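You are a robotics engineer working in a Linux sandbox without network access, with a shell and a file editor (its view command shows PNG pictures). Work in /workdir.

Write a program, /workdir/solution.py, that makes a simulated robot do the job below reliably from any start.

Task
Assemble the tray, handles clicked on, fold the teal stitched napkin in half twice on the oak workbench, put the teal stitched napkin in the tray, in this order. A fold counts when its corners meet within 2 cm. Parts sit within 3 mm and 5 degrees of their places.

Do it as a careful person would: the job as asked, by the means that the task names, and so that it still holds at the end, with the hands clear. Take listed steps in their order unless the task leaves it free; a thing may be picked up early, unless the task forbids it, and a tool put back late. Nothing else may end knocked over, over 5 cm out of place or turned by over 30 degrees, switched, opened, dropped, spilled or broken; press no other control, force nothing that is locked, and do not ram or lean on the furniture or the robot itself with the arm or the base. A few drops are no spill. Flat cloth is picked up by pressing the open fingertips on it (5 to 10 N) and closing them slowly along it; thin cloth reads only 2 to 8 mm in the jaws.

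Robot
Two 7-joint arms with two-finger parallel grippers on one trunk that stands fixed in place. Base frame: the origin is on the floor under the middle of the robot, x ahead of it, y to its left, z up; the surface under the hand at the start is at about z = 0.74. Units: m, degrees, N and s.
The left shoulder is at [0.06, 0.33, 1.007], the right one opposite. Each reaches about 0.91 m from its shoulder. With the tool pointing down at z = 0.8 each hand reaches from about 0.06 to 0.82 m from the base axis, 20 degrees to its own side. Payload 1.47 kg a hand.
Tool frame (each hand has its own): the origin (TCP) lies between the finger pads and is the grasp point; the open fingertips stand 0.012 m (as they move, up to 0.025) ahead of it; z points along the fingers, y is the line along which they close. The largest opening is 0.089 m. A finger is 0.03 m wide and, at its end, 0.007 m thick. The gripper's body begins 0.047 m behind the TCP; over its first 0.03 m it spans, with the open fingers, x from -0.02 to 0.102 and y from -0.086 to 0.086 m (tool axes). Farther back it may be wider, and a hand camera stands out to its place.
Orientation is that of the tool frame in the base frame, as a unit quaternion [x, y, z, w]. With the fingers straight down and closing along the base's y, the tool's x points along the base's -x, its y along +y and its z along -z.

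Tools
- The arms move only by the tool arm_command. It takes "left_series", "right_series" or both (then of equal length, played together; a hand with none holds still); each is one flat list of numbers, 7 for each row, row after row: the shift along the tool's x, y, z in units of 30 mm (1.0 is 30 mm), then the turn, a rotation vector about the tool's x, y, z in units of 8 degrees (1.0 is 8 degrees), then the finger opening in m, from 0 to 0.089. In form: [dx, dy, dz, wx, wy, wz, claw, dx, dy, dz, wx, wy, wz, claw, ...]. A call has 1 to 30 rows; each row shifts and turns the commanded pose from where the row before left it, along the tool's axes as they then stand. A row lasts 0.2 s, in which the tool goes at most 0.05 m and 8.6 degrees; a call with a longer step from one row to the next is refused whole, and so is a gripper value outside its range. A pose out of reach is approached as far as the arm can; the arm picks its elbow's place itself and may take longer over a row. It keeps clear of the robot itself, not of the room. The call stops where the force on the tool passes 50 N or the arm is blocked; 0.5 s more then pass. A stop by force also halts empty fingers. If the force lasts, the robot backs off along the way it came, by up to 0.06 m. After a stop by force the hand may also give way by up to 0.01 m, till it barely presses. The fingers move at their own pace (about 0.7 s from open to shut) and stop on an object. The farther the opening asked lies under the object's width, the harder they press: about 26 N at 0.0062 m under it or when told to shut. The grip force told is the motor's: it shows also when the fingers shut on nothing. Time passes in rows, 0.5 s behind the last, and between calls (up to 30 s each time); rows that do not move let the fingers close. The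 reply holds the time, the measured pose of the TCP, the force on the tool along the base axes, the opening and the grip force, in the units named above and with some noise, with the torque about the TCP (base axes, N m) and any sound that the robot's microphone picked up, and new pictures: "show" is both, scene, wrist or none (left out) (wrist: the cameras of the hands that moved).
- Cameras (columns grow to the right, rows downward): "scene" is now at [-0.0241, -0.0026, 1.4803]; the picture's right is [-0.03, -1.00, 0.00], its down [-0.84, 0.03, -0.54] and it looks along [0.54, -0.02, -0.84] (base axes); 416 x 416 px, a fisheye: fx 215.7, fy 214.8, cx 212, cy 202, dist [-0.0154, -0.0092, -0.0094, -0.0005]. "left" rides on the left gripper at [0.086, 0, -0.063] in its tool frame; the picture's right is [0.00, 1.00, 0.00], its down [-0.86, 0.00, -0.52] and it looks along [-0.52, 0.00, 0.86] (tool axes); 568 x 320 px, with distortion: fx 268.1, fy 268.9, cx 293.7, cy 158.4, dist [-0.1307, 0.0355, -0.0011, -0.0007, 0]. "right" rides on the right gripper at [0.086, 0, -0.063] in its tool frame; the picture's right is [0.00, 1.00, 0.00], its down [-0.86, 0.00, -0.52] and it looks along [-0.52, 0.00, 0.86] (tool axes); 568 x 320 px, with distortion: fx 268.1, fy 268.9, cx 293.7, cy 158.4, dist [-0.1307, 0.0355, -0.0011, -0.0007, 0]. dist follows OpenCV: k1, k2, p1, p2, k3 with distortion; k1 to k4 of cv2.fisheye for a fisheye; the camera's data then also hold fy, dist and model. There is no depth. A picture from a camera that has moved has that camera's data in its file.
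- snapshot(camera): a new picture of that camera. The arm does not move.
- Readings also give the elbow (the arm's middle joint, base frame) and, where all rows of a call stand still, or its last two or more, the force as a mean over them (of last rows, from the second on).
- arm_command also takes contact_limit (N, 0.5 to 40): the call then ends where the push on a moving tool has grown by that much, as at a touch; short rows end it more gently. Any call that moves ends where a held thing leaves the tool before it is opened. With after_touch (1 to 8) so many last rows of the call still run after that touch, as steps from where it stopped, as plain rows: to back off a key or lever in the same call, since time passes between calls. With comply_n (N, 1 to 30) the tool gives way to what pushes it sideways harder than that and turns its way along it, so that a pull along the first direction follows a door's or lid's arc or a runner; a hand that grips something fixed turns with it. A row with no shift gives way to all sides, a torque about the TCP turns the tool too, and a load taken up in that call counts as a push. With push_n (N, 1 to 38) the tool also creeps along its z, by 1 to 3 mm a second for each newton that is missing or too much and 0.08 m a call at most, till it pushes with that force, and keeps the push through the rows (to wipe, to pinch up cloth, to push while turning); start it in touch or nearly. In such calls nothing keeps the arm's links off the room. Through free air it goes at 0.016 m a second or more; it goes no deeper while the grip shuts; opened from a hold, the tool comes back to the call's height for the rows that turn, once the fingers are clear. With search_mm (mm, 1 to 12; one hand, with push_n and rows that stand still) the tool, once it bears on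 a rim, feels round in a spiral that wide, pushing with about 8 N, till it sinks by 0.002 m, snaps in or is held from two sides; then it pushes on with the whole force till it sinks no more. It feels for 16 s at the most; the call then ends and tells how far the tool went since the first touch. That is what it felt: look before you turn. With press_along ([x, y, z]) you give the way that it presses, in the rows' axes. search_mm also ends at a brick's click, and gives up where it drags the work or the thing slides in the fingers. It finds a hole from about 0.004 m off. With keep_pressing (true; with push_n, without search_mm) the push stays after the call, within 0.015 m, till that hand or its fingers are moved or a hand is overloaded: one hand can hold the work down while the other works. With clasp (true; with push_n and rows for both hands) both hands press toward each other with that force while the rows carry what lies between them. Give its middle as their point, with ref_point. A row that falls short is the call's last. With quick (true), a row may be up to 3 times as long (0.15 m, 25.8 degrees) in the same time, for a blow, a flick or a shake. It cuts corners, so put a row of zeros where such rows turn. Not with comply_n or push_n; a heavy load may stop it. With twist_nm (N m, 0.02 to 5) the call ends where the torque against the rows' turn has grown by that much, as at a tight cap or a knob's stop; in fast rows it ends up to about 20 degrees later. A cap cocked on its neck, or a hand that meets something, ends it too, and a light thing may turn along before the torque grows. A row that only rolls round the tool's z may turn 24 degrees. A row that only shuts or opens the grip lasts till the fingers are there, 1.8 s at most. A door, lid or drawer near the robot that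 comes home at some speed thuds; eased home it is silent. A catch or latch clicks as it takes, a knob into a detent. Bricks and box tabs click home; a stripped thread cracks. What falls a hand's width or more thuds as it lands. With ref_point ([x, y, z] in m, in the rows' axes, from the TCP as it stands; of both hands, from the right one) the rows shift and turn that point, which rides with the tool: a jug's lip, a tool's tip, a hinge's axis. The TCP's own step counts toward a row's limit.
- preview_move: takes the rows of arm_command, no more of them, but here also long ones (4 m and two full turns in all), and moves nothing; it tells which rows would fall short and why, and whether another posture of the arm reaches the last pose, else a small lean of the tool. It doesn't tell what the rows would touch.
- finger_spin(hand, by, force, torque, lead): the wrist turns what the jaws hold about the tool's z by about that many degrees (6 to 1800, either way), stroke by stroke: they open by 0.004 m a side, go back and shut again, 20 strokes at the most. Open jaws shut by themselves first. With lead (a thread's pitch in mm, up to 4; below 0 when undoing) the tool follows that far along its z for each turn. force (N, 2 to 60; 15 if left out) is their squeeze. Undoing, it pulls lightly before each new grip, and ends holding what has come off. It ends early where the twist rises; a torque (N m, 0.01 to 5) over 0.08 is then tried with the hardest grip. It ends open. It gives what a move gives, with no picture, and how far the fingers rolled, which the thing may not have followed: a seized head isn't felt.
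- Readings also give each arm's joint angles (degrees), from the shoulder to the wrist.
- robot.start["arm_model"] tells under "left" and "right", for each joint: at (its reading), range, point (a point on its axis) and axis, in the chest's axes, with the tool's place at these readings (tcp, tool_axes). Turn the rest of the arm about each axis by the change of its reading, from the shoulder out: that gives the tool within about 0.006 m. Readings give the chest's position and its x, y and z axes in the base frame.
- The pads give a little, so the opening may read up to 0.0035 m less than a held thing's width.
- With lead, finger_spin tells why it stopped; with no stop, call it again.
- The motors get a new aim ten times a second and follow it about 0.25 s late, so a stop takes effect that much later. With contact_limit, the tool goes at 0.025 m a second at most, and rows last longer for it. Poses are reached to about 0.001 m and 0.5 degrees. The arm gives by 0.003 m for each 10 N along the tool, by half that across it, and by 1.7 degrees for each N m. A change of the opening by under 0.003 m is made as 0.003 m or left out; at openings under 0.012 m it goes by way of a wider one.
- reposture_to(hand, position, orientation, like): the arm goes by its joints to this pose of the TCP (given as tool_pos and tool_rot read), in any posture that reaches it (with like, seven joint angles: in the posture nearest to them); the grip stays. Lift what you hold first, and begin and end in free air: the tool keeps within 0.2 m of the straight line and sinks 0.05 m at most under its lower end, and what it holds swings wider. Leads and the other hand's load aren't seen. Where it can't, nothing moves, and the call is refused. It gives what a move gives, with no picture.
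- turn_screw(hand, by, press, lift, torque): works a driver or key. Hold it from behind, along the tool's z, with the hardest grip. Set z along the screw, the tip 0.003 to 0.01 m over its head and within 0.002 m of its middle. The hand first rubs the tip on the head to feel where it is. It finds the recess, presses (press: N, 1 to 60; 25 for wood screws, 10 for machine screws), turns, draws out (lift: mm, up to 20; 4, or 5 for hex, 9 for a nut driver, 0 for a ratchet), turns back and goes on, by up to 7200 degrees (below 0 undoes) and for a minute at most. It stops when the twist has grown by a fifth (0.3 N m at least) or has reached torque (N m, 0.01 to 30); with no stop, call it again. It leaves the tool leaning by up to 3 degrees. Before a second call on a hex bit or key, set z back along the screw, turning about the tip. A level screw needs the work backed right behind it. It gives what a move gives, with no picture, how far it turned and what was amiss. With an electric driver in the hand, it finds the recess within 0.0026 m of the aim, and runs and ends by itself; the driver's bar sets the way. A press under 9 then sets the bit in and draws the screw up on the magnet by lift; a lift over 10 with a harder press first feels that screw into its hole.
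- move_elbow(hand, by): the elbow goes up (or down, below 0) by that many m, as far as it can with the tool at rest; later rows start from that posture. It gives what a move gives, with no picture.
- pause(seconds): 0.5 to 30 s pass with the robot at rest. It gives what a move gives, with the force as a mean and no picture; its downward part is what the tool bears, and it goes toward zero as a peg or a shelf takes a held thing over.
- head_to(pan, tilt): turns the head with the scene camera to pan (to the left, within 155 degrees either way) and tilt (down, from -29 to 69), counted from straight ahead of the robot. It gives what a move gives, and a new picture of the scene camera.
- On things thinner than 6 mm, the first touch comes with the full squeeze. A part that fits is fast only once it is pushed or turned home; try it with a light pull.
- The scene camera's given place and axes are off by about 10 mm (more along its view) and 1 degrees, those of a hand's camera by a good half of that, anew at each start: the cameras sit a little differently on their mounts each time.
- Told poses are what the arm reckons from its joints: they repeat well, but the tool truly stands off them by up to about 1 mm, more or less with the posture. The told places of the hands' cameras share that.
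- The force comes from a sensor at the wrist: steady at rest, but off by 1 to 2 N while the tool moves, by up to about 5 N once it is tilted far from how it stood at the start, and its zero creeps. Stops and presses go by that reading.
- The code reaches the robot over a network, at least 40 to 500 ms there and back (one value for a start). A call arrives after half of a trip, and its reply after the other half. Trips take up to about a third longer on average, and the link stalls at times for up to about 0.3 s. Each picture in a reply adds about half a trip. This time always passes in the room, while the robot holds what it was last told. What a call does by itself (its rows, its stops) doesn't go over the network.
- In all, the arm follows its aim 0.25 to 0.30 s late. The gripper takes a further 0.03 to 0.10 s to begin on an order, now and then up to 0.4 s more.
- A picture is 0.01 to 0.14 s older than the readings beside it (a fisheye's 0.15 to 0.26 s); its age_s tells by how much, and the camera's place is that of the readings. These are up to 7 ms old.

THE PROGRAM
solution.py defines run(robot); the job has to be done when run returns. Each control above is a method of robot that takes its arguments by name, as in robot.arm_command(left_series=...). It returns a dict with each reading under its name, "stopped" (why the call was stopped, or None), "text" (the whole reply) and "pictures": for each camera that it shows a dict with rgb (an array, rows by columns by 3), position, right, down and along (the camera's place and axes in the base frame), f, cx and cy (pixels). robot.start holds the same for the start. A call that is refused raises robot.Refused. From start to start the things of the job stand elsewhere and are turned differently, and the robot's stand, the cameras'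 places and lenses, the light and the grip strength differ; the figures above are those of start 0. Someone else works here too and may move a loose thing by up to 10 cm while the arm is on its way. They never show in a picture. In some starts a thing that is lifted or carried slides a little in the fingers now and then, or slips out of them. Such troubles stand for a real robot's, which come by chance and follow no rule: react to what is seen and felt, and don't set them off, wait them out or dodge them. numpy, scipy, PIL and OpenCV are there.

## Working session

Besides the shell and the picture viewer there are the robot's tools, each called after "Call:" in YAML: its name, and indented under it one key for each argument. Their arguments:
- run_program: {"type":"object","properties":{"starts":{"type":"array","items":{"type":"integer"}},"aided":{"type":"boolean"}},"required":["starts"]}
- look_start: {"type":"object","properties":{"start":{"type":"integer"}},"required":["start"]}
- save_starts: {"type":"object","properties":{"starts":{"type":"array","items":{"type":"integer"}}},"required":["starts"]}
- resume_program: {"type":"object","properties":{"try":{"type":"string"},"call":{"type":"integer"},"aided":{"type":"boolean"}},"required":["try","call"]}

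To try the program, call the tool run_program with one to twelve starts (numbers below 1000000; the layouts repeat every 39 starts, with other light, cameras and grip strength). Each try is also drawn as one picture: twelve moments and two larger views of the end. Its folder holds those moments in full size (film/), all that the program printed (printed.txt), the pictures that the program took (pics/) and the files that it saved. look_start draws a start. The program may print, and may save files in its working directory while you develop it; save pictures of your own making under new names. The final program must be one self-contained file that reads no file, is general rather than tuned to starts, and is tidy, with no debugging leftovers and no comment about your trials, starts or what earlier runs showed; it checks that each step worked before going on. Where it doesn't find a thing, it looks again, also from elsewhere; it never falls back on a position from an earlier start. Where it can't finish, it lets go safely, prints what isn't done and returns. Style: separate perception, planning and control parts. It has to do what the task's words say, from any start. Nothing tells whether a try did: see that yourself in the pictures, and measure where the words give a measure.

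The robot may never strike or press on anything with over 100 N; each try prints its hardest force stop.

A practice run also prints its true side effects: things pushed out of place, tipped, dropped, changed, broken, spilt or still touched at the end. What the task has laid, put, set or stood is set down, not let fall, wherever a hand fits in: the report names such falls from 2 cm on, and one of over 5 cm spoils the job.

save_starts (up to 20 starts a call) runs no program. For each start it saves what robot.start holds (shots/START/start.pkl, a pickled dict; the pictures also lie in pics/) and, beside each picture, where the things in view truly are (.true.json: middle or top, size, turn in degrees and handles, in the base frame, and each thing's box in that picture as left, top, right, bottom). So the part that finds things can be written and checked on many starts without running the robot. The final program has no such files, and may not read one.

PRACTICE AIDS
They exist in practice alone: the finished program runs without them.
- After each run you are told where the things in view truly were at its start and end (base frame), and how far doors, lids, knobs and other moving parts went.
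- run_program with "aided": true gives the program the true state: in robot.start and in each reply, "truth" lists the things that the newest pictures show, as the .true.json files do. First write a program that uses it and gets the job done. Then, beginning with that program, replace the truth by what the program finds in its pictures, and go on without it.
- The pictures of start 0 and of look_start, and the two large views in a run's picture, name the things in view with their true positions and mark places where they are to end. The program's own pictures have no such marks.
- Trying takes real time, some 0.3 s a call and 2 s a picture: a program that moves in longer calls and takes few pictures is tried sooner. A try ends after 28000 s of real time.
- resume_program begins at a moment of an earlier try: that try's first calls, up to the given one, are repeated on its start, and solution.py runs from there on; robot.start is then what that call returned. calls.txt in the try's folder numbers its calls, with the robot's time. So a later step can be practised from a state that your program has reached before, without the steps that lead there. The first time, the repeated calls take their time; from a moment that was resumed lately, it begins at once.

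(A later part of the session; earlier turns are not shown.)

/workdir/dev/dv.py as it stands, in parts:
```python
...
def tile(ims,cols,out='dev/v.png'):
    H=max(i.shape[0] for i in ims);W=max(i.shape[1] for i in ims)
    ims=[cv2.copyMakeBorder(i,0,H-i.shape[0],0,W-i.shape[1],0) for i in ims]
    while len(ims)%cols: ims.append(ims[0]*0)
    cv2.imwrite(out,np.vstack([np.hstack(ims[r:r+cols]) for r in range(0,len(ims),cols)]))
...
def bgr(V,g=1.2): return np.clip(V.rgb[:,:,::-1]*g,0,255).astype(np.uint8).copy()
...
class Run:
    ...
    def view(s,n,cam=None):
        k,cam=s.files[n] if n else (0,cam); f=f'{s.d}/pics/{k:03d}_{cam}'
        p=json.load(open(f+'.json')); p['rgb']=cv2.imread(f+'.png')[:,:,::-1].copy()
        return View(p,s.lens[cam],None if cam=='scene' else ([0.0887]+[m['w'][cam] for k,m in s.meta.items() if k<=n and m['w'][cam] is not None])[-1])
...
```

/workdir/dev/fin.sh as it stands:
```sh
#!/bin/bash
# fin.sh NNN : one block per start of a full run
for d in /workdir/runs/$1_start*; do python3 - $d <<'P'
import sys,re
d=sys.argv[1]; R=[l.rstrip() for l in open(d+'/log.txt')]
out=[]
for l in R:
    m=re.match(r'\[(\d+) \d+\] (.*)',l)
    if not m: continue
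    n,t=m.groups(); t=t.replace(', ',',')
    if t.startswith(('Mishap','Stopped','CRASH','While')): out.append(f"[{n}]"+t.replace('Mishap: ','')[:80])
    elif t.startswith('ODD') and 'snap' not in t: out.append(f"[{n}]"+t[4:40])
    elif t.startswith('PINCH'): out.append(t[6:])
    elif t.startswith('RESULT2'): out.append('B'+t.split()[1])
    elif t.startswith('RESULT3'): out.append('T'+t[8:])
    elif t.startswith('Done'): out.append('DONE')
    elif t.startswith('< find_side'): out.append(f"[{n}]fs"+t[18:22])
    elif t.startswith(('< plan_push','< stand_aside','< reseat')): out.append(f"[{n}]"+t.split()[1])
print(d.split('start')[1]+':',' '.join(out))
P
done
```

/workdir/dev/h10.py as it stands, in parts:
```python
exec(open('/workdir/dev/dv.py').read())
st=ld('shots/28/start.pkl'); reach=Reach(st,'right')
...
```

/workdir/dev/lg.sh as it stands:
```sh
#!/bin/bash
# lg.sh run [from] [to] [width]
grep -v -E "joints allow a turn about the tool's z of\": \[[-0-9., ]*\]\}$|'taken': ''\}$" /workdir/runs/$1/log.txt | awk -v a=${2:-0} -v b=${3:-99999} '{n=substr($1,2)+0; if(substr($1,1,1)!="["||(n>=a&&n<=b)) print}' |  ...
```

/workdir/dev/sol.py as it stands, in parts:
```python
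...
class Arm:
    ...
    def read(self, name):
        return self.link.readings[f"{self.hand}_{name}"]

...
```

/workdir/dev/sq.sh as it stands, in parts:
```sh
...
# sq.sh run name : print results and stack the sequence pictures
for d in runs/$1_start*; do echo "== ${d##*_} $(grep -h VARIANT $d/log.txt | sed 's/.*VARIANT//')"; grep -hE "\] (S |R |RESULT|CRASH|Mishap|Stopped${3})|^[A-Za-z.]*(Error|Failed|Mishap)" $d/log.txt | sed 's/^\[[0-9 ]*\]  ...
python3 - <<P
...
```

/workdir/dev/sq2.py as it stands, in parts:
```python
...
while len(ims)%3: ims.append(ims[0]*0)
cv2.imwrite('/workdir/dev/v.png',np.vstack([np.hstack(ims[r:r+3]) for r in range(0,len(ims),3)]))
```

Call:
run_program:
  starts: [1006,1030,1001,1002,1004,1005,1007,1008,1010,1011,1013,1014]
  aided: true

```text
start 1006: the program ran to its end; ended at 691 s after 364 calls; force stops 0; side effects: none; picture: runs/065_start1006/film.png
truly, at the start (base frame, m): notched tray side middle [0.638, -0.22, 0.767], turned 0.0 degrees; plain tray side middle [0.638, -0.266, 0.763], turned 0.0 degrees; notched tray side middle [0.638, -0.312, 0.767], turned 0.0 degrees; plain tray side middle [0.638, -0.358, 0.763], turned 0.0 degrees; brass handle middle [0.673, -0.178, 0.756], turned -19.0 degrees; brass handle middle [0.605, -0.447, 0.75], turned 98.0 degrees; teal stitched napkin middle [0.663, 0.197, 0.741], its own corners [[0.808, 0.093, 0.741], [0.771, 0.334, 0.742], [0.526, 0.299, 0.741], [0.564, 0.057, 0.743]], 100% lying open; oak workbench top [0.648, -0.39, 0.74], turned -90.0 degrees; tray top [0.638, -0.075, 0.754], turned -90.0 degrees; napkin tray middle [0.638, -0.075, 0.75], turned -90.0 degrees
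truly, at the end (base frame, m): notched tray side middle [0.64, 0.008, 0.771], turned 0.0 degrees; plain tray side middle [0.723, -0.076, 0.767], turned 90.0 degrees; notched tray side middle [0.64, -0.159, 0.771], turned 0.0 degrees; plain tray side middle [0.556, -0.076, 0.767], turned 90.0 degrees; teal stitched napkin middle [0.642, -0.074, 0.759], its own corners [[0.587, -0.136, 0.755], [0.581, -0.128, 0.762], [0.583, -0.135, 0.759], [0.584, -0.131, 0.758]], 26% lying open; oak workbench top [0.648, -0.39, 0.74], turned -90.0 degrees; tray top [0.64, -0.076, 0.754], turned -90.0 degrees; tray parts board middle [0.639, -0.21, 0.751], turned -90.0 degrees

start 1030: the program ran to its end; ended at 884 s after 432 calls; force stops 0; side effects: none; picture: runs/065_start1030/film.png
truly, at the start (base frame, m): notched tray side middle [0.688, -0.27, 0.767], turned 0.0 degrees; plain tray side middle [0.688, -0.316, 0.763], turned 0.0 degrees; notched tray side middle [0.688, -0.362, 0.767], turned 0.0 degrees; plain tray side middle [0.688, -0.408, 0.763], turned 0.0 degrees; brass handle middle [0.762, -0.494, 0.75], turned -5.0 degrees; brass handle middle [0.584, -0.502, 0.75], turned -127.0 degrees; teal stitched napkin middle [0.745, 0.173, 0.741], its own corners [[0.827, 0.014, 0.741], [0.903, 0.246, 0.742], [0.669, 0.325, 0.741], [0.593, 0.093, 0.743]], 100% lying open; oak workbench top [0.698, -0.44, 0.74], turned -90.0 degrees; tray top [0.688, -0.125, 0.754], turned -90.0 degrees; napkin tray middle [0.688, -0.125, 0.75], turned -90.0 degrees
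truly, at the end (base frame, m): notched tray side middle [0.69, -0.04, 0.771], turned 0.0 degrees; plain tray side middle [0.773, -0.123, 0.767], turned 90.0 degrees; notched tray side middle [0.69, -0.206, 0.771], turned 0.0 degrees; plain tray side middle [0.606, -0.123, 0.767], turned 90.0 degrees; teal stitched napkin middle [0.692, -0.112, 0.764], its own corners [[0.639, -0.133, 0.755], [0.629, -0.152, 0.757], [0.632, -0.158, 0.755], [0.638, -0.141, 0.755]], 23% lying open; oak workbench top [0.698, -0.44, 0.74], turned -90.0 degrees; tray top [0.69, -0.123, 0.754], turned -90.0 degrees; tray parts board middle [0.689, -0.259, 0.751], turned -90.0 degrees

start 1001: the program ran to its end; ended at 708 s after 328 calls; force stops 0; side effects: none; picture: runs/065_start1001/film.png
truly, at the start (base frame, m): notched tray side middle [0.688, -0.12, 0.767], turned 0.0 degrees; plain tray side middle [0.688, -0.166, 0.763], turned 0.0 degrees; notched tray side middle [0.688, -0.212, 0.767], turned 0.0 degrees; plain tray side middle [0.688, -0.258, 0.763], turned 0.0 degrees; brass handle middle [0.76, -0.419, 0.744], turned 0.0 degrees; brass handle middle [0.618, -0.29, 0.75], turned -179.0 degrees; teal stitched napkin middle [0.702, 0.335, 0.741], its own corners [[0.848, 0.231, 0.741], [0.809, 0.472, 0.742], [0.565, 0.435, 0.741], [0.603, 0.194, 0.743]], 100% lying open; oak workbench top [0.698, -0.29, 0.74], turned -90.0 degrees; tray top [0.688, 0.025, 0.754], turned -90.0 degrees; napkin tray middle [0.688, 0.025, 0.75], turned -90.0 degrees
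truly, at the end (base frame, m): notched tray side middle [0.69, 0.11, 0.771], turned 0.0 degrees; plain tray side middle [0.773, 0.026, 0.767], turned 90.0 degrees; notched tray side middle [0.69, -0.057, 0.771], turned 0.0 degrees; plain tray side middle [0.606, 0.026, 0.767], turned 90.0 degrees; brass handle middle [0.69, -0.057, 0.792], turned 180.0 degrees; brass handle middle [0.69, 0.11, 0.792], turned 180.0 degrees; teal stitched napkin middle [0.69, 0.03, 0.759], its own corners [[0.631, -0.023, 0.756], [0.633, -0.026, 0.76], [0.631, -0.031, 0.758], [0.627, -0.017, 0.757]], 27% lying open; oak workbench top [0.698, -0.29, 0.74], turned -90.0 degrees; tray top [0.689, 0.026, 0.754], turned -90.0 degrees

start 1002: the program ran to its end; ended at 833 s after 368 calls; force stops 0; side effects: none; picture: runs/065_start1002/film.png
truly, at the start (base frame, m): notched tray side middle [0.588, -0.27, 0.767], turned 0.0 degrees; plain tray side middle [0.588, -0.316, 0.763], turned 0.0 degrees; notched tray side middle [0.588, -0.362, 0.767], turned 0.0 degrees; plain tray side middle [0.588, -0.408, 0.763], turned 0.0 degrees; brass handle middle [0.739, -0.293, 0.744], turned -80.0 degrees; brass handle middle [0.529, -0.515, 0.749], turned -16.0 degrees; teal stitched napkin middle [0.591, 0.172, 0.741], its own corners [[0.704, 0.033, 0.741], [0.731, 0.275, 0.742], [0.486, 0.306, 0.741], [0.459, 0.063, 0.743]], 100% lying open; oak workbench top [0.598, -0.44, 0.74], turned -90.0 degrees; tray top [0.588, -0.125, 0.754], turned -90.0 degrees; tray parts board middle [0.588, -0.26, 0.751], turned -90.0 degrees; napkin tray middle [0.588, -0.125, 0.75], turned -90.0 degrees
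truly, at the end (base frame, m): notched tray side middle [0.59, -0.04, 0.771], turned 0.0 degrees; plain tray side middle [0.673, -0.123, 0.767], turned 90.0 degrees; notched tray side middle [0.59, -0.207, 0.771], turned 0.0 degrees; plain tray side middle [0.507, -0.123, 0.767], turned 90.0 degrees; teal stitched napkin middle [0.592, -0.127, 0.759], its own corners [[0.537, -0.183, 0.755], [0.531, -0.18, 0.76], [0.534, -0.188, 0.757], [0.534, -0.179, 0.756]], 26% lying open; oak workbench top [0.598, -0.44, 0.74], turned -90.0 degrees; tray top [0.59, -0.124, 0.754], turned -90.0 degrees; tray parts board middle [0.589, -0.259, 0.751], turned -90.0 degrees; reel stand leaflet middle [0.856, 0.68, 1.133], turned -90.0 degrees; sample book leaflet middle [0.856, 0.68, 0.833], turned -90.0 degrees

start 1004: the program ran to its end; ended at 755 s after 381 calls; force stops 0; side effects: none; picture: runs/065_start1004/film.png
truly, at the start (base frame, m): notched tray side middle [0.688, -0.22, 0.767], turned 0.0 degrees; plain tray side middle [0.688, -0.266, 0.763], turned 0.0 degrees; notched tray side middle [0.688, -0.312, 0.767], turned 0.0 degrees; plain tray side middle [0.688, -0.358, 0.763], turned 0.0 degrees; brass handle middle [0.711, -0.244, 0.75], turned -4.0 degrees; brass handle middle [0.662, -0.448, 0.75], turned -177.0 degrees; teal stitched napkin middle [0.642, 0.268, 0.741], its own corners [[0.789, 0.165, 0.741], [0.748, 0.406, 0.742], [0.504, 0.367, 0.741], [0.545, 0.126, 0.743]], 100% lying open; oak workbench top [0.698, -0.39, 0.74], turned -90.0 degrees; tray top [0.688, -0.075, 0.754], turned -90.0 degrees
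truly, at the end (base frame, m): plain tray side middle [0.773, -0.076, 0.767], turned 90.0 degrees; notched tray side middle [0.69, -0.159, 0.771], turned 0.0 degrees; plain tray side middle [0.606, -0.076, 0.767], turned 90.0 degrees; teal stitched napkin middle [0.691, -0.079, 0.759], its own corners [[0.635, -0.142, 0.755], [0.631, -0.131, 0.762], [0.635, -0.139, 0.756], [0.629, -0.127, 0.757]], 26% lying open; oak workbench top [0.698, -0.39, 0.74], turned -90.0 degrees; tray top [0.689, -0.075, 0.754], turned -90.0 degrees; tray parts board middle [0.689, -0.209, 0.751], turned -90.0 degrees

start 1005: the program ran to its end; ended at 760 s after 355 calls; force stops 0; side effects: none; picture: runs/065_start1005/film.png
truly, at the start (base frame, m): notched tray side middle [0.588, -0.17, 0.767], turned 0.0 degrees; plain tray side middle [0.588, -0.216, 0.763], turned 0.0 degrees; notched tray side middle [0.588, -0.262, 0.767], turned 0.0 degrees; plain tray side middle [0.588, -0.308, 0.763], turned 0.0 degrees; brass handle middle [0.655, -0.389, 0.75], turned -174.0 degrees; brass handle middle [0.554, -0.129, 0.757], turned 118.0 degrees; teal stitched napkin middle [0.611, 0.319, 0.741], its own corners [[0.754, 0.211, 0.741], [0.722, 0.453, 0.742], [0.476, 0.423, 0.741], [0.509, 0.181, 0.743]], 100% lying open; oak workbench top [0.598, -0.34, 0.74], turned -90.0 degrees; tray top [0.588, -0.025, 0.754], turned -90.0 degrees; napkin tray middle [0.588, -0.025, 0.75], turned -90.0 degrees
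truly, at the end (base frame, m): plain tray side middle [0.673, -0.026, 0.767], turned 90.0 degrees; notched tray side middle [0.59, -0.109, 0.771], turned 0.0 degrees; plain tray side middle [0.506, -0.026, 0.767], turned 90.0 degrees; teal stitched napkin middle [0.592, -0.027, 0.759], its own corners [[0.538, -0.086, 0.755], [0.532, -0.08, 0.762], [0.534, -0.088, 0.759], [0.533, -0.079, 0.756]], 27% lying open; oak workbench top [0.598, -0.34, 0.74], turned -90.0 degrees; tray top [0.589, -0.025, 0.754], turned -90.0 degrees; tray parts board middle [0.588, -0.159, 0.751], turned -90.0 degrees

start 1007: the program ran to its end; ended at 668 s after 355 calls; force stops 0; side effects: none; picture: runs/065_start1007/film.png
truly, at the start (base frame, m): notched tray side middle [0.638, -0.12, 0.767], turned 0.0 degrees; plain tray side middle [0.638, -0.166, 0.763], turned 0.0 degrees; notched tray side middle [0.638, -0.212, 0.767], turned 0.0 degrees; plain tray side middle [0.638, -0.258, 0.763], turned 0.0 degrees; brass handle middle [0.678, -0.37, 0.748], turned -46.0 degrees; brass handle middle [0.52, -0.302, 0.748], turned -77.0 degrees; teal stitched napkin middle [0.581, 0.319, 0.741], its own corners [[0.732, 0.224, 0.741], [0.68, 0.462, 0.742], [0.438, 0.412, 0.741], [0.491, 0.173, 0.743]], 100% lying open; oak workbench top [0.648, -0.29, 0.74], turned -90.0 degrees; tray top [0.638, 0.025, 0.754], turned -90.0 degrees; tray parts board middle [0.638, -0.11, 0.751], turned -90.0 degrees; napkin tray middle [0.638, 0.025, 0.75], turned -90.0 degrees
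truly, at the end (base frame, m): notched tray side middle [0.64, 0.106, 0.771], turned 0.0 degrees; plain tray side middle [0.723, 0.023, 0.767], turned 90.0 degrees; notched tray side middle [0.64, -0.061, 0.771], turned 0.0 degrees; plain tray side middle [0.556, 0.023, 0.767], turned 90.0 degrees; brass handle middle [0.64, 0.106, 0.792], turned -180.0 degrees; brass handle middle [0.64, -0.061, 0.792], turned -180.0 degrees; teal stitched napkin middle [0.641, 0.029, 0.762], its own corners [[0.581, -0.004, 0.755], [0.579, -0.011, 0.758], [0.578, -0.018, 0.755], [0.577, -0.001, 0.756]], 24% lying open; oak workbench top [0.648, -0.29, 0.74], turned -90.0 degrees; tray top [0.639, 0.023, 0.754], turned -90.0 degrees

start 1008: the program ran to its end; ended at 639 s after 301 calls; force stops 0; side effects: none; picture: runs/065_start1008/film.png
truly, at the start (base frame, m): notched tray side middle [0.638, -0.17, 0.767], turned 0.0 degrees; plain tray side middle [0.638, -0.216, 0.763], turned 0.0 degrees; notched tray side middle [0.638, -0.262, 0.767], turned 0.0 degrees; plain tray side middle [0.638, -0.308, 0.763], turned 0.0 degrees; brass handle middle [0.688, -0.238, 0.764], turned -4.0 degrees; brass handle middle [0.567, -0.393, 0.75], turned -41.0 degrees; teal stitched napkin middle [0.648, 0.294, 0.741], its own corners [[0.814, 0.228, 0.741], [0.718, 0.453, 0.742], [0.49, 0.358, 0.741], [0.587, 0.134, 0.743]], 100% lying open; oak workbench top [0.648, -0.34, 0.74], turned -90.0 degrees; tray top [0.638, -0.025, 0.754], turned -90.0 degrees; tray parts board middle [0.638, -0.16, 0.751], turned -90.0 degrees; napkin tray middle [0.638, -0.025, 0.75], turned -90.0 degrees
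truly, at the end (base frame, m): notched tray side middle [0.64, 0.06, 0.771], turned 0.0 degrees; plain tray side middle [0.723, -0.024, 0.767], turned 90.0 degrees; plain tray side middle [0.556, -0.023, 0.767], turned 90.0 degrees; teal stitched napkin middle [0.642, -0.037, 0.759], its own corners [[0.588, -0.076, 0.755], [0.583, -0.082, 0.763], [0.585, -0.095, 0.764], [0.582, -0.091, 0.762]], 26% lying open; oak workbench top [0.648, -0.34, 0.74], turned -90.0 degrees; tray top [0.639, -0.024, 0.754], turned -90.0 degrees

start 1010: the program ran to its end; ended at 754 s after 419 calls; force stops 0; side effects: none; picture: runs/065_start1010/film.png
truly, at the start (base frame, m): notched tray side middle [0.638, -0.17, 0.767], turned 0.0 degrees; plain tray side middle [0.638, -0.216, 0.763], turned 0.0 degrees; notched tray side middle [0.638, -0.262, 0.767], turned 0.0 degrees; plain tray side middle [0.638, -0.308, 0.763], turned 0.0 degrees; brass handle middle [0.697, -0.397, 0.75], turned -126.0 degrees; brass handle middle [0.633, -0.136, 0.755], turned 35.0 degrees; teal stitched napkin middle [0.573, 0.249, 0.741], its own corners [[0.683, 0.108, 0.741], [0.715, 0.35, 0.742], [0.471, 0.385, 0.741], [0.439, 0.143, 0.743]], 100% lying open; oak workbench top [0.648, -0.34, 0.74], turned -90.0 degrees; tray top [0.638, -0.025, 0.754], turned -90.0 degrees; napkin tray middle [0.638, -0.025, 0.75], turned -90.0 degrees
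truly, at the end (base frame, m): notched tray side middle [0.64, 0.058, 0.771], turned 0.0 degrees; plain tray side middle [0.723, -0.025, 0.767], turned 90.0 degrees; notched tray side middle [0.64, -0.108, 0.771], turned 0.0 degrees; plain tray side middle [0.556, -0.025, 0.767], turned 90.0 degrees; teal stitched napkin middle [0.64, -0.025, 0.759], its own corners [[0.584, -0.084, 0.755], [0.578, -0.078, 0.758], [0.579, -0.084, 0.757], [0.582, -0.077, 0.756]], 26% lying open; oak workbench top [0.648, -0.34, 0.74], turned -90.0 degrees; tray top [0.639, -0.025, 0.754], turned -90.0 degrees

start 1011: the program ran to its end; ended at 946 s after 442 calls; force stops 0; side effects: none; picture: runs/065_start1011/film.png
truly, at the start (base frame, m): notched tray side middle [0.588, -0.27, 0.767], turned 0.0 degrees; plain tray side middle [0.588, -0.316, 0.763], turned 0.0 degrees; notched tray side middle [0.588, -0.362, 0.767], turned 0.0 degrees; plain tray side middle [0.588, -0.408, 0.763], turned 0.0 degrees; brass handle middle [0.712, -0.358, 0.747], turned -102.0 degrees; brass handle middle [0.465, -0.475, 0.748], turned -129.0 degrees; teal stitched napkin middle [0.587, 0.179, 0.741], its own corners [[0.743, 0.091, 0.741], [0.679, 0.327, 0.742], [0.44, 0.265, 0.741], [0.504, 0.029, 0.743]], 100% lying open; oak workbench top [0.598, -0.44, 0.74], turned -90.0 degrees; tray top [0.588, -0.125, 0.754], turned -90.0 degrees; tray parts board middle [0.588, -0.26, 0.751], turned -90.0 degrees; napkin tray middle [0.588, -0.125, 0.75], turned -90.0 degrees
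truly, at the end (base frame, m): notched tray side middle [0.591, -0.04, 0.771], turned 0.0 degrees; plain tray side middle [0.674, -0.124, 0.767], turned 90.0 degrees; notched tray side middle [0.591, -0.207, 0.771], turned 0.0 degrees; plain tray side middle [0.507, -0.123, 0.767], turned 90.0 degrees; teal stitched napkin middle [0.594, -0.128, 0.758], its own corners [[0.536, -0.189, 0.755], [0.536, -0.18, 0.763], [0.535, -0.19, 0.759], [0.531, -0.181, 0.758]], 27% lying open; oak workbench top [0.598, -0.44, 0.74], turned -90.0 degrees; tray top [0.59, -0.124, 0.754], turned -90.0 degrees; tray parts board middle [0.589, -0.26, 0.751], turned -90.0 degrees; reel stand leaflet middle [0.856, 0.68, 1.133], turned -90.0 degrees; sample book leaflet middle [0.856, 0.68, 0.833], turned -90.0 degrees

start 1013: the program ran to its end; ended at 839 s after 366 calls; force stops 0; side effects: none; picture: runs/065_start1013/film.png
truly, at the start (base frame, m): notched tray side middle [0.588, -0.22, 0.767], turned 0.0 degrees; plain tray side middle [0.588, -0.266, 0.763], turned 0.0 degrees; notched tray side middle [0.588, -0.312, 0.767], turned 0.0 degrees; plain tray side middle [0.588, -0.358, 0.763], turned 0.0 degrees; brass handle middle [0.684, -0.529, 0.744], turned 111.0 degrees; brass handle middle [0.485, -0.404, 0.75], turned 67.0 degrees; teal stitched napkin middle [0.637, 0.259, 0.741], its own corners [[0.779, 0.15, 0.741], [0.749, 0.393, 0.742], [0.503, 0.364, 0.741], [0.534, 0.122, 0.743]], 100% lying open; oak workbench top [0.598, -0.39, 0.74], turned -90.0 degrees; tray top [0.588, -0.075, 0.754], turned -90.0 degrees; napkin tray middle [0.588, -0.075, 0.75], turned -90.0 degrees
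truly, at the end (base frame, m): notched tray side middle [0.59, 0.01, 0.771], turned 0.0 degrees; plain tray side middle [0.673, -0.073, 0.767], turned 90.0 degrees; notched tray side middle [0.59, -0.156, 0.771], turned 0.0 degrees; plain tray side middle [0.506, -0.073, 0.767], turned 90.0 degrees; teal stitched napkin middle [0.588, -0.073, 0.758], its own corners [[0.533, -0.123, 0.754], [0.527, -0.123, 0.763], [0.526, -0.131, 0.761], [0.53, -0.133, 0.762]], 26% lying open; oak workbench top [0.598, -0.39, 0.74], turned -90.0 degrees; tray top [0.59, -0.074, 0.754], turned -90.0 degrees; tray parts board middle [0.589, -0.21, 0.751], turned -90.0 degrees; reel stand leaflet middle [0.857, 0.73, 1.133], turned -90.0 degrees

start 1014: the program ran to its end; ended at 720 s after 396 calls; force stops 0; side effects: none; picture: runs/065_start1014/film.png
truly, at the start (base frame, m): notched tray side middle [0.588, -0.17, 0.767], turned 0.0 degrees; plain tray side middle [0.588, -0.216, 0.763], turned 0.0 degrees; notched tray side middle [0.588, -0.262, 0.767], turned 0.0 degrees; plain tray side middle [0.588, -0.308, 0.763], turned 0.0 degrees; brass handle middle [0.738, -0.337, 0.744], turned -130.0 degrees; brass handle middle [0.463, -0.348, 0.748], turned -152.0 degrees; teal stitched napkin middle [0.542, 0.271, 0.741], its own corners [[0.634, 0.118, 0.741], [0.694, 0.354, 0.742], [0.456, 0.418, 0.741], [0.395, 0.182, 0.743]], 100% lying open; oak workbench top [0.598, -0.34, 0.74], turned -90.0 degrees; tray top [0.588, -0.025, 0.754], turned -90.0 degrees; tray parts board middle [0.588, -0.16, 0.751], turned -90.0 degrees; napkin tray middle [0.588, -0.025, 0.75], turned -90.0 degrees
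truly, at the end (base frame, m): notched tray side middle [0.59, 0.06, 0.771], turned 0.0 degrees; plain tray side middle [0.673, -0.024, 0.767], turned 90.0 degrees; notched tray side middle [0.59, -0.107, 0.771], turned 0.0 degrees; plain tray side middle [0.506, -0.024, 0.767], turned 90.0 degrees; teal stitched napkin middle [0.594, -0.024, 0.76], its own corners [[0.539, -0.079, 0.755], [0.533, -0.076, 0.76], [0.535, -0.084, 0.757], [0.535, -0.076, 0.756]], 26% lying open; oak workbench top [0.598, -0.34, 0.74], turned -90.0 degrees; tray top [0.589, -0.024, 0.754], turned -90.0 degrees; tray parts board middle [0.589, -0.159, 0.751], turned -90.0 degrees
```

```bash
cd /workdir; dev/fin.sh 065; cat > dev/seq.py <<'P'
import cv2,glob,sys,numpy as np
ims=[]
for d in sorted(glob.glob(f'/workdir/runs/{sys.argv[1]}_start*')):
    if len(sys.argv)>2 and d.split('start')[1] not in sys.argv[2:]: continue
    im=cv2.imread(d+'/seq1.png')
    if im is None: continue
    im=cv2.copyMakeBorder(im,0,0,0,1200-im.shape[1],0); cv2.putText(im,d.split('start')[1],(2,12),0,0.45,(0,255,0),1); ims.append(im)
im=np.vstack(ims); cv2.imwrite('/workdir/dev/v.png',im[:,:np.flatnonzero(im.max((0,2)))[-1]+1])
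P
python3 dev/seq.py 065
```

```text
1001: w5.3 2.4/0.00 B11 T15 [[4,-6,4],[2,-11,2],[2,-3,0],[-2,3,1]] z32 at [2,4] w [5.9] DONE
1002: w6.4 w2.9 2.3/0.00 B9 T9 [[-5,1,4],[-2,-7,1],[1,-2,-1],[-2,2,0]] z32 at [2,-3] w [4.8] DONE
1004: [84]reseat [151]the fingers missed a handle. w2.4 2.4/0.05 B16 T16 [[-1,4,6],[3,-5,0],[3,-7,-1],[-3,8,1]] z32 at [3,-4] w [8.3] DONE
1005: w4.0 2.3/0.00 B9 T11 [[-4,2,6],[-2,-6,3],[2,-4,-1],[-3,3,0]] z32 at [2,-2] w [5.2] DONE
1006: [193]plan_push w5.1 2.5/0.00 B9 T12 [[-4,6,6],[-2,-2,3],[2,-3,-1],[-1,3,2]] z35 at [2,1] w [7.2] DONE
1007: w2.8 2.3/0.00 B11 T17 [[0,-8,2],[-1,-15,-1],[2,-2,-1],[-2,2,0]] z45 at [-2,6] w [6.4] DONE
1008: w4.4 2.5/0.01 B11 T21 [[-2,1,5],[0,-12,6],[3,7,-3],[-3,-8,4]] z36 at [3,-14] w [7.2] DONE
1010: [159]a handle slipped out of the fingers. [215]a handle slipped out of the fingers. [254]a handle slipped out of the fingers. w6.8 w5.6 w6.4 w6.4 6.0/0.70 [339]a layer of the napkin stayed behind. w2.4 2.4/0.00 B8 T9 [[-5,3,2],[-4,-4,1],[1,-4,-1],[-1,4,0]] z33 at [1,0] w [4.0] DONE
1011: [142]a handle slipped out of the fingers. [257]a handle did not go home. w3.1 2.9/0.14 B11 T12 [[2,5,7],[1,-5,3],[2,-4,-1],[-3,4,2]] z31 at [4,-2] w [4.7] DONE
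1013: w5.2 2.4/0.00 B16 T13 [[-5,5,5],[-6,-3,3],[1,5,-4],[-2,-5,4]] z31 at [-1,-1] w [7.6] DONE
1014: [168]a handle slipped out of the fingers. w4.8 2.4/0.00 B9 T9 [[-4,2,4],[-2,-7,1],[2,-2,-1],[-2,2,0]] z33 at [3,-1] w [4.4] DONE
1030: [137]a handle slipped out of the fingers. [149]a handle slipped out of the fingers. [185]a handle slipped out of the fingers. w6.4 w3.2 2.6/0.20 [357]a layer of the napkin stayed behind. w2.9 2.6/0.00 B13 T26 [[-10,-15,2],[-7,-21,0],[0,4,0],[-1,-4,0]] z48 at [2,11] w [7.0] [431]Stopped: the napkin does not lie flat in the tray. Not done: putting the napkin 
```

View /workdir/dev/v.png

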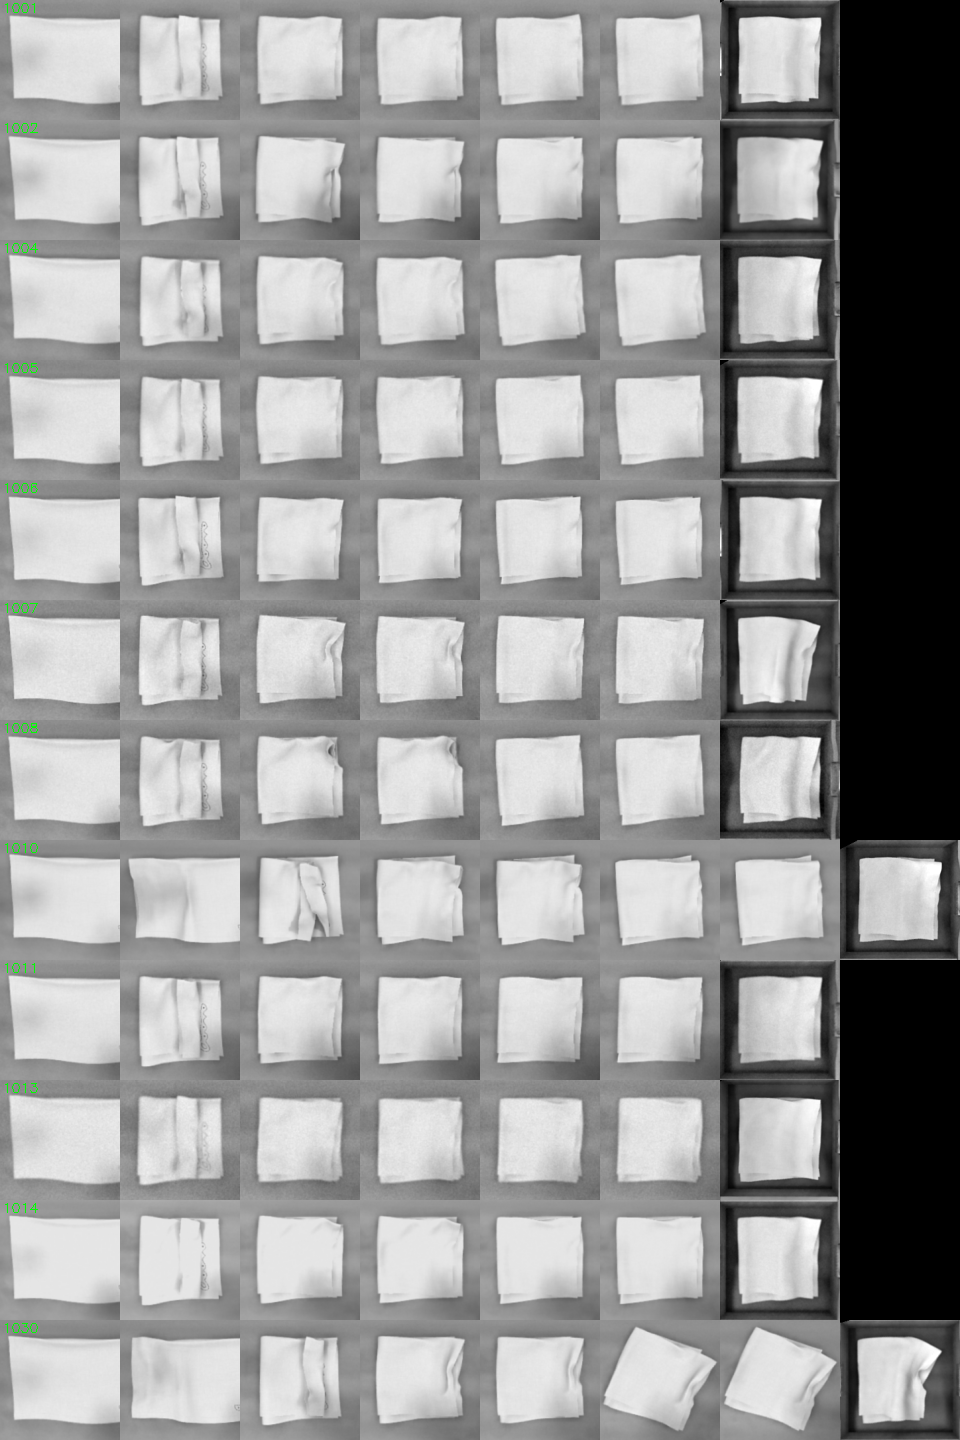

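```bash
cd /workdir; for s in 1007 1008 1030 1005; do n=$(grep RESULT3 runs/065_start$s/log.txt | sed 's/\[\([0-9]*\) .*/\1/'); echo == $s; dev/lg.sh 065_start$s $((n-13)) $n 170 | sed 's/ J\[[^]]*\]//'; done; python3 - <<'P'
exec(open('/workdir/dev/dv.py').read())
import re
ims=[]
for s in (1007,1008,1030,1005):
    r=Run(f'065_start{s}'); n=int(re.search(r'\[(\d+) \d+\] RESULT3',open(r.d+'/log.txt').read()).group(1))
    ks=[k for k,c in r.pics if k<n and c!='scene'][-2:]+[[k for k,c in r.pics if k>n and c=='right'][2]]
    for k in ks:
        im=bgr(r.view(k),1.0)[:,70:498]; im=np.clip(im*(225/np.percentile(im,97)),0,255).astype(np.uint8); cv2.putText(im,f'{s} {k}',(2,14),0,0.5,(0,255,0),1); ims.append(im)
tile(ims,3)
P
```

```text
== 1007
[328 610] . l[380.2,204.2,795.4] F[0.2,-0.2,0.0] w88.8 
[329 610] SHOWN 423 386 1.0 0.01
[330 611] . l[380.4,204.5,760.4] F[0.0,-0.2,0.1] w88.8 
[331 613] .{'push_n': 6} l[381.3,204.1,755.2] F[-1.5,0.5,6.8] w89.2 
[332 625] .{'push_n': 6} l[382.0,204.1,769.3] F[0.4,-0.1,6.5] w6.4 
[333 631] . l[630.0,16.2,911.8] F[0.0,0.0,-0.2] w4.4 
[334 631] < fit_tray share 0.64 d [2.4,2.4,0.1] 0.01 err [3.5,0.4,1.0] true yaw -90.0 tilt 0 (0.7s)
[335 634] . l[635.5,18.8,844.5] F[0.2,0.1,0.5] w4.4 
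[336 637] .{'contact_limit': 5} l[634.4,19.1,790.0] F[0.0,0.2,0.7] w4.4 
[337 639] .{'push_n': 5} l[635.3,19.0,788.9] F[0.8,0.1,4.6] w4.4 
[338 644] .{'push_n': 5} l[634.1,19.0,769.6] F[-0.5,0.4,3.3] w88.8 
[339 645] . l[634.5,19.8,797.8] F[0.6,0.0,0.2] w88.8 
[340 646] . l[634.2,19.8,858.2] F[0.3,0.6,-0.2] w88.8 
[341 646] RESULT3 17 [[0,-8,2],[-1,-15,-1],[2,-2,-1],[-2,2,0]] z45 at [-2,6] w [6.4]
== 1008
[274 575] . r[379.8,173.7,794.3] F[0.1,-0.4,-0.2] w88.7 
[275 575] SHOWN 448 379 1.0 0.02
[276 577] . r[379.0,173.6,761.3] F[0.2,-0.3,-0.4] w88.7 
[277 579] .{'push_n': 6} r[379.7,174.1,754.9] F[-1.1,-1.1,6.1] w89.1 
[278 593] .{'push_n': 6} r[380.3,175.3,767.7] F[0.2,-0.4,6.3] w7.2 
[279 600] . r[631.0,-28.4,909.8] F[0.0,-0.2,-0.5] w7.2 
[280 600] < fit_tray share 0.78 d [-0.0,0.2,0.0] -0.16 err [0.1,0.6,-0.4] true yaw -90.0 tilt 0 (0.5s)
[281 603] . r[631.3,-26.8,841.6] F[0.0,-0.2,-0.3] w7.2 
[282 606] .{'contact_limit': 5} r[631.5,-27.1,786.5] F[0.0,-0.3,0.7] w7.2 
[283 608] .{'push_n': 5} r[632.2,-26.6,784.4] F[0.1,-0.2,4.5] w7.2 
[284 614] .{'push_n': 5} r[631.1,-27.1,769.6] F[0.2,-0.5,3.7] w88.7 
[285 615] . r[631.5,-27.1,797.6] F[0.1,-0.2,0.1] w88.7 
[286 616] . r[630.9,-27.1,856.3] F[0.0,-0.5,-1.1] w88.7 
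[287 616] RESULT3 21 [[-2,1,5],[0,-12,6],[3,7,-3],[-3,-8,4]] z36 at [3,-14] w [7.2]
== 1030
[411 836] . r[441.7,46.0,795.2] F[0.2,-0.1,1.0] w89.0 
[412 836] SHOWN 425 334 1.0 0.0
[413 838] . r[439.9,45.4,759.9] F[0.4,0.0,0.8] w89.0 
[414 840] .{'push_n': 6} r[439.7,45.6,754.5] F[0.0,-0.3,2.5] w89.0 
[415 846] .{'push_n': 6} r[440.6,46.4,767.5] F[0.9,0.3,6.3] w7.0 
[416 852] . r[680.2,-126.6,913.5] F[0.0,0.1,1.0] w6.7 
[417 852] < fit_tray share 0.55 d [0.6,0.3,-0.0] -0.03 err [0.3,0.8,-0.0] true yaw -90.0 tilt 0 (0.6s)
[418 855] . r[681.7,-125.4,841.3] F[0.2,-0.2,1.0] w6.7 
[419 858] .{'contact_limit': 5} r[681.6,-126.5,786.3] F[0.1,0.1,1.1] w6.7 
[420 860] .{'push_n': 5} r[682.1,-126.8,782.7] F[0.1,0.0,3.7] w7.0 
[421 866] .{'push_n': 5} r[681.2,-126.6,768.9] F[0.2,0.0,1.4] w89.0 
[422 867] . r[681.4,-127.3,797.8] F[-0.1,0.0,1.1] w89.0 
[423 870] . r[681.8,-127.0,858.8] F[0.1,0.1,0.8] w89.0 
[424 870] RESULT3 26 [[-10,-15,2],[-7,-21,0],[0,4,0],[-1,-4,0]] z48 at [2,11] w [7.0]
== 1005
[328 697] . r[325.5,167.4,793.4] F[0.4,0.0,0.0] w88.8 
[329 697] SHOWN 438 299 1.0 0.01
[330 699] . r[327.3,168.1,759.8] F[0.1,0.0,-0.3] w88.8 
[331 701] .{'push_n': 6} r[327.7,169.2,754.2] F[-0.6,-2.1,8.3] w89.2 
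[332 714] .{'push_n': 6} r[327.7,169.4,767.5] F[-0.3,-0.7,6.1] w5.2 
[333 721] . r[580.7,-31.6,910.5] F[0.2,-0.4,-0.3] w4.8 
[334 721] < fit_tray share 0.70 d [0.6,-0.2,0.0] -0.23 err [0.9,0.2,-0.3] true yaw -90.0 tilt 0 (0.6s)
[335 724] . r[582.2,-28.2,841.0] F[0.1,-0.1,-0.3] w4.8 
[336 727] .{'contact_limit': 5} r[581.7,-29.3,786.8] F[-0.1,0.3,1.3] w4.8 
[337 729] .{'push_n': 5} r[582.0,-28.9,781.9] F[0.0,-0.6,1.6] w4.8 
[338 735] .{'push_n': 5} r[581.6,-28.6,768.5] F[-0.7,-0.4,3.8] w89.2 
[339 736] . r[581.7,-29.5,796.3] F[0.7,0.2,-0.3] w88.8 
[340 737] . r[581.1,-29.2,856.1] F[0.0,-0.2,-0.4] w88.8 
[341 737] RESULT3 11 [[-4,2,6],[-2,-6,3],[2,-4,-1],[-3,3,0]] z32 at [2,-2] w [5.2]
```

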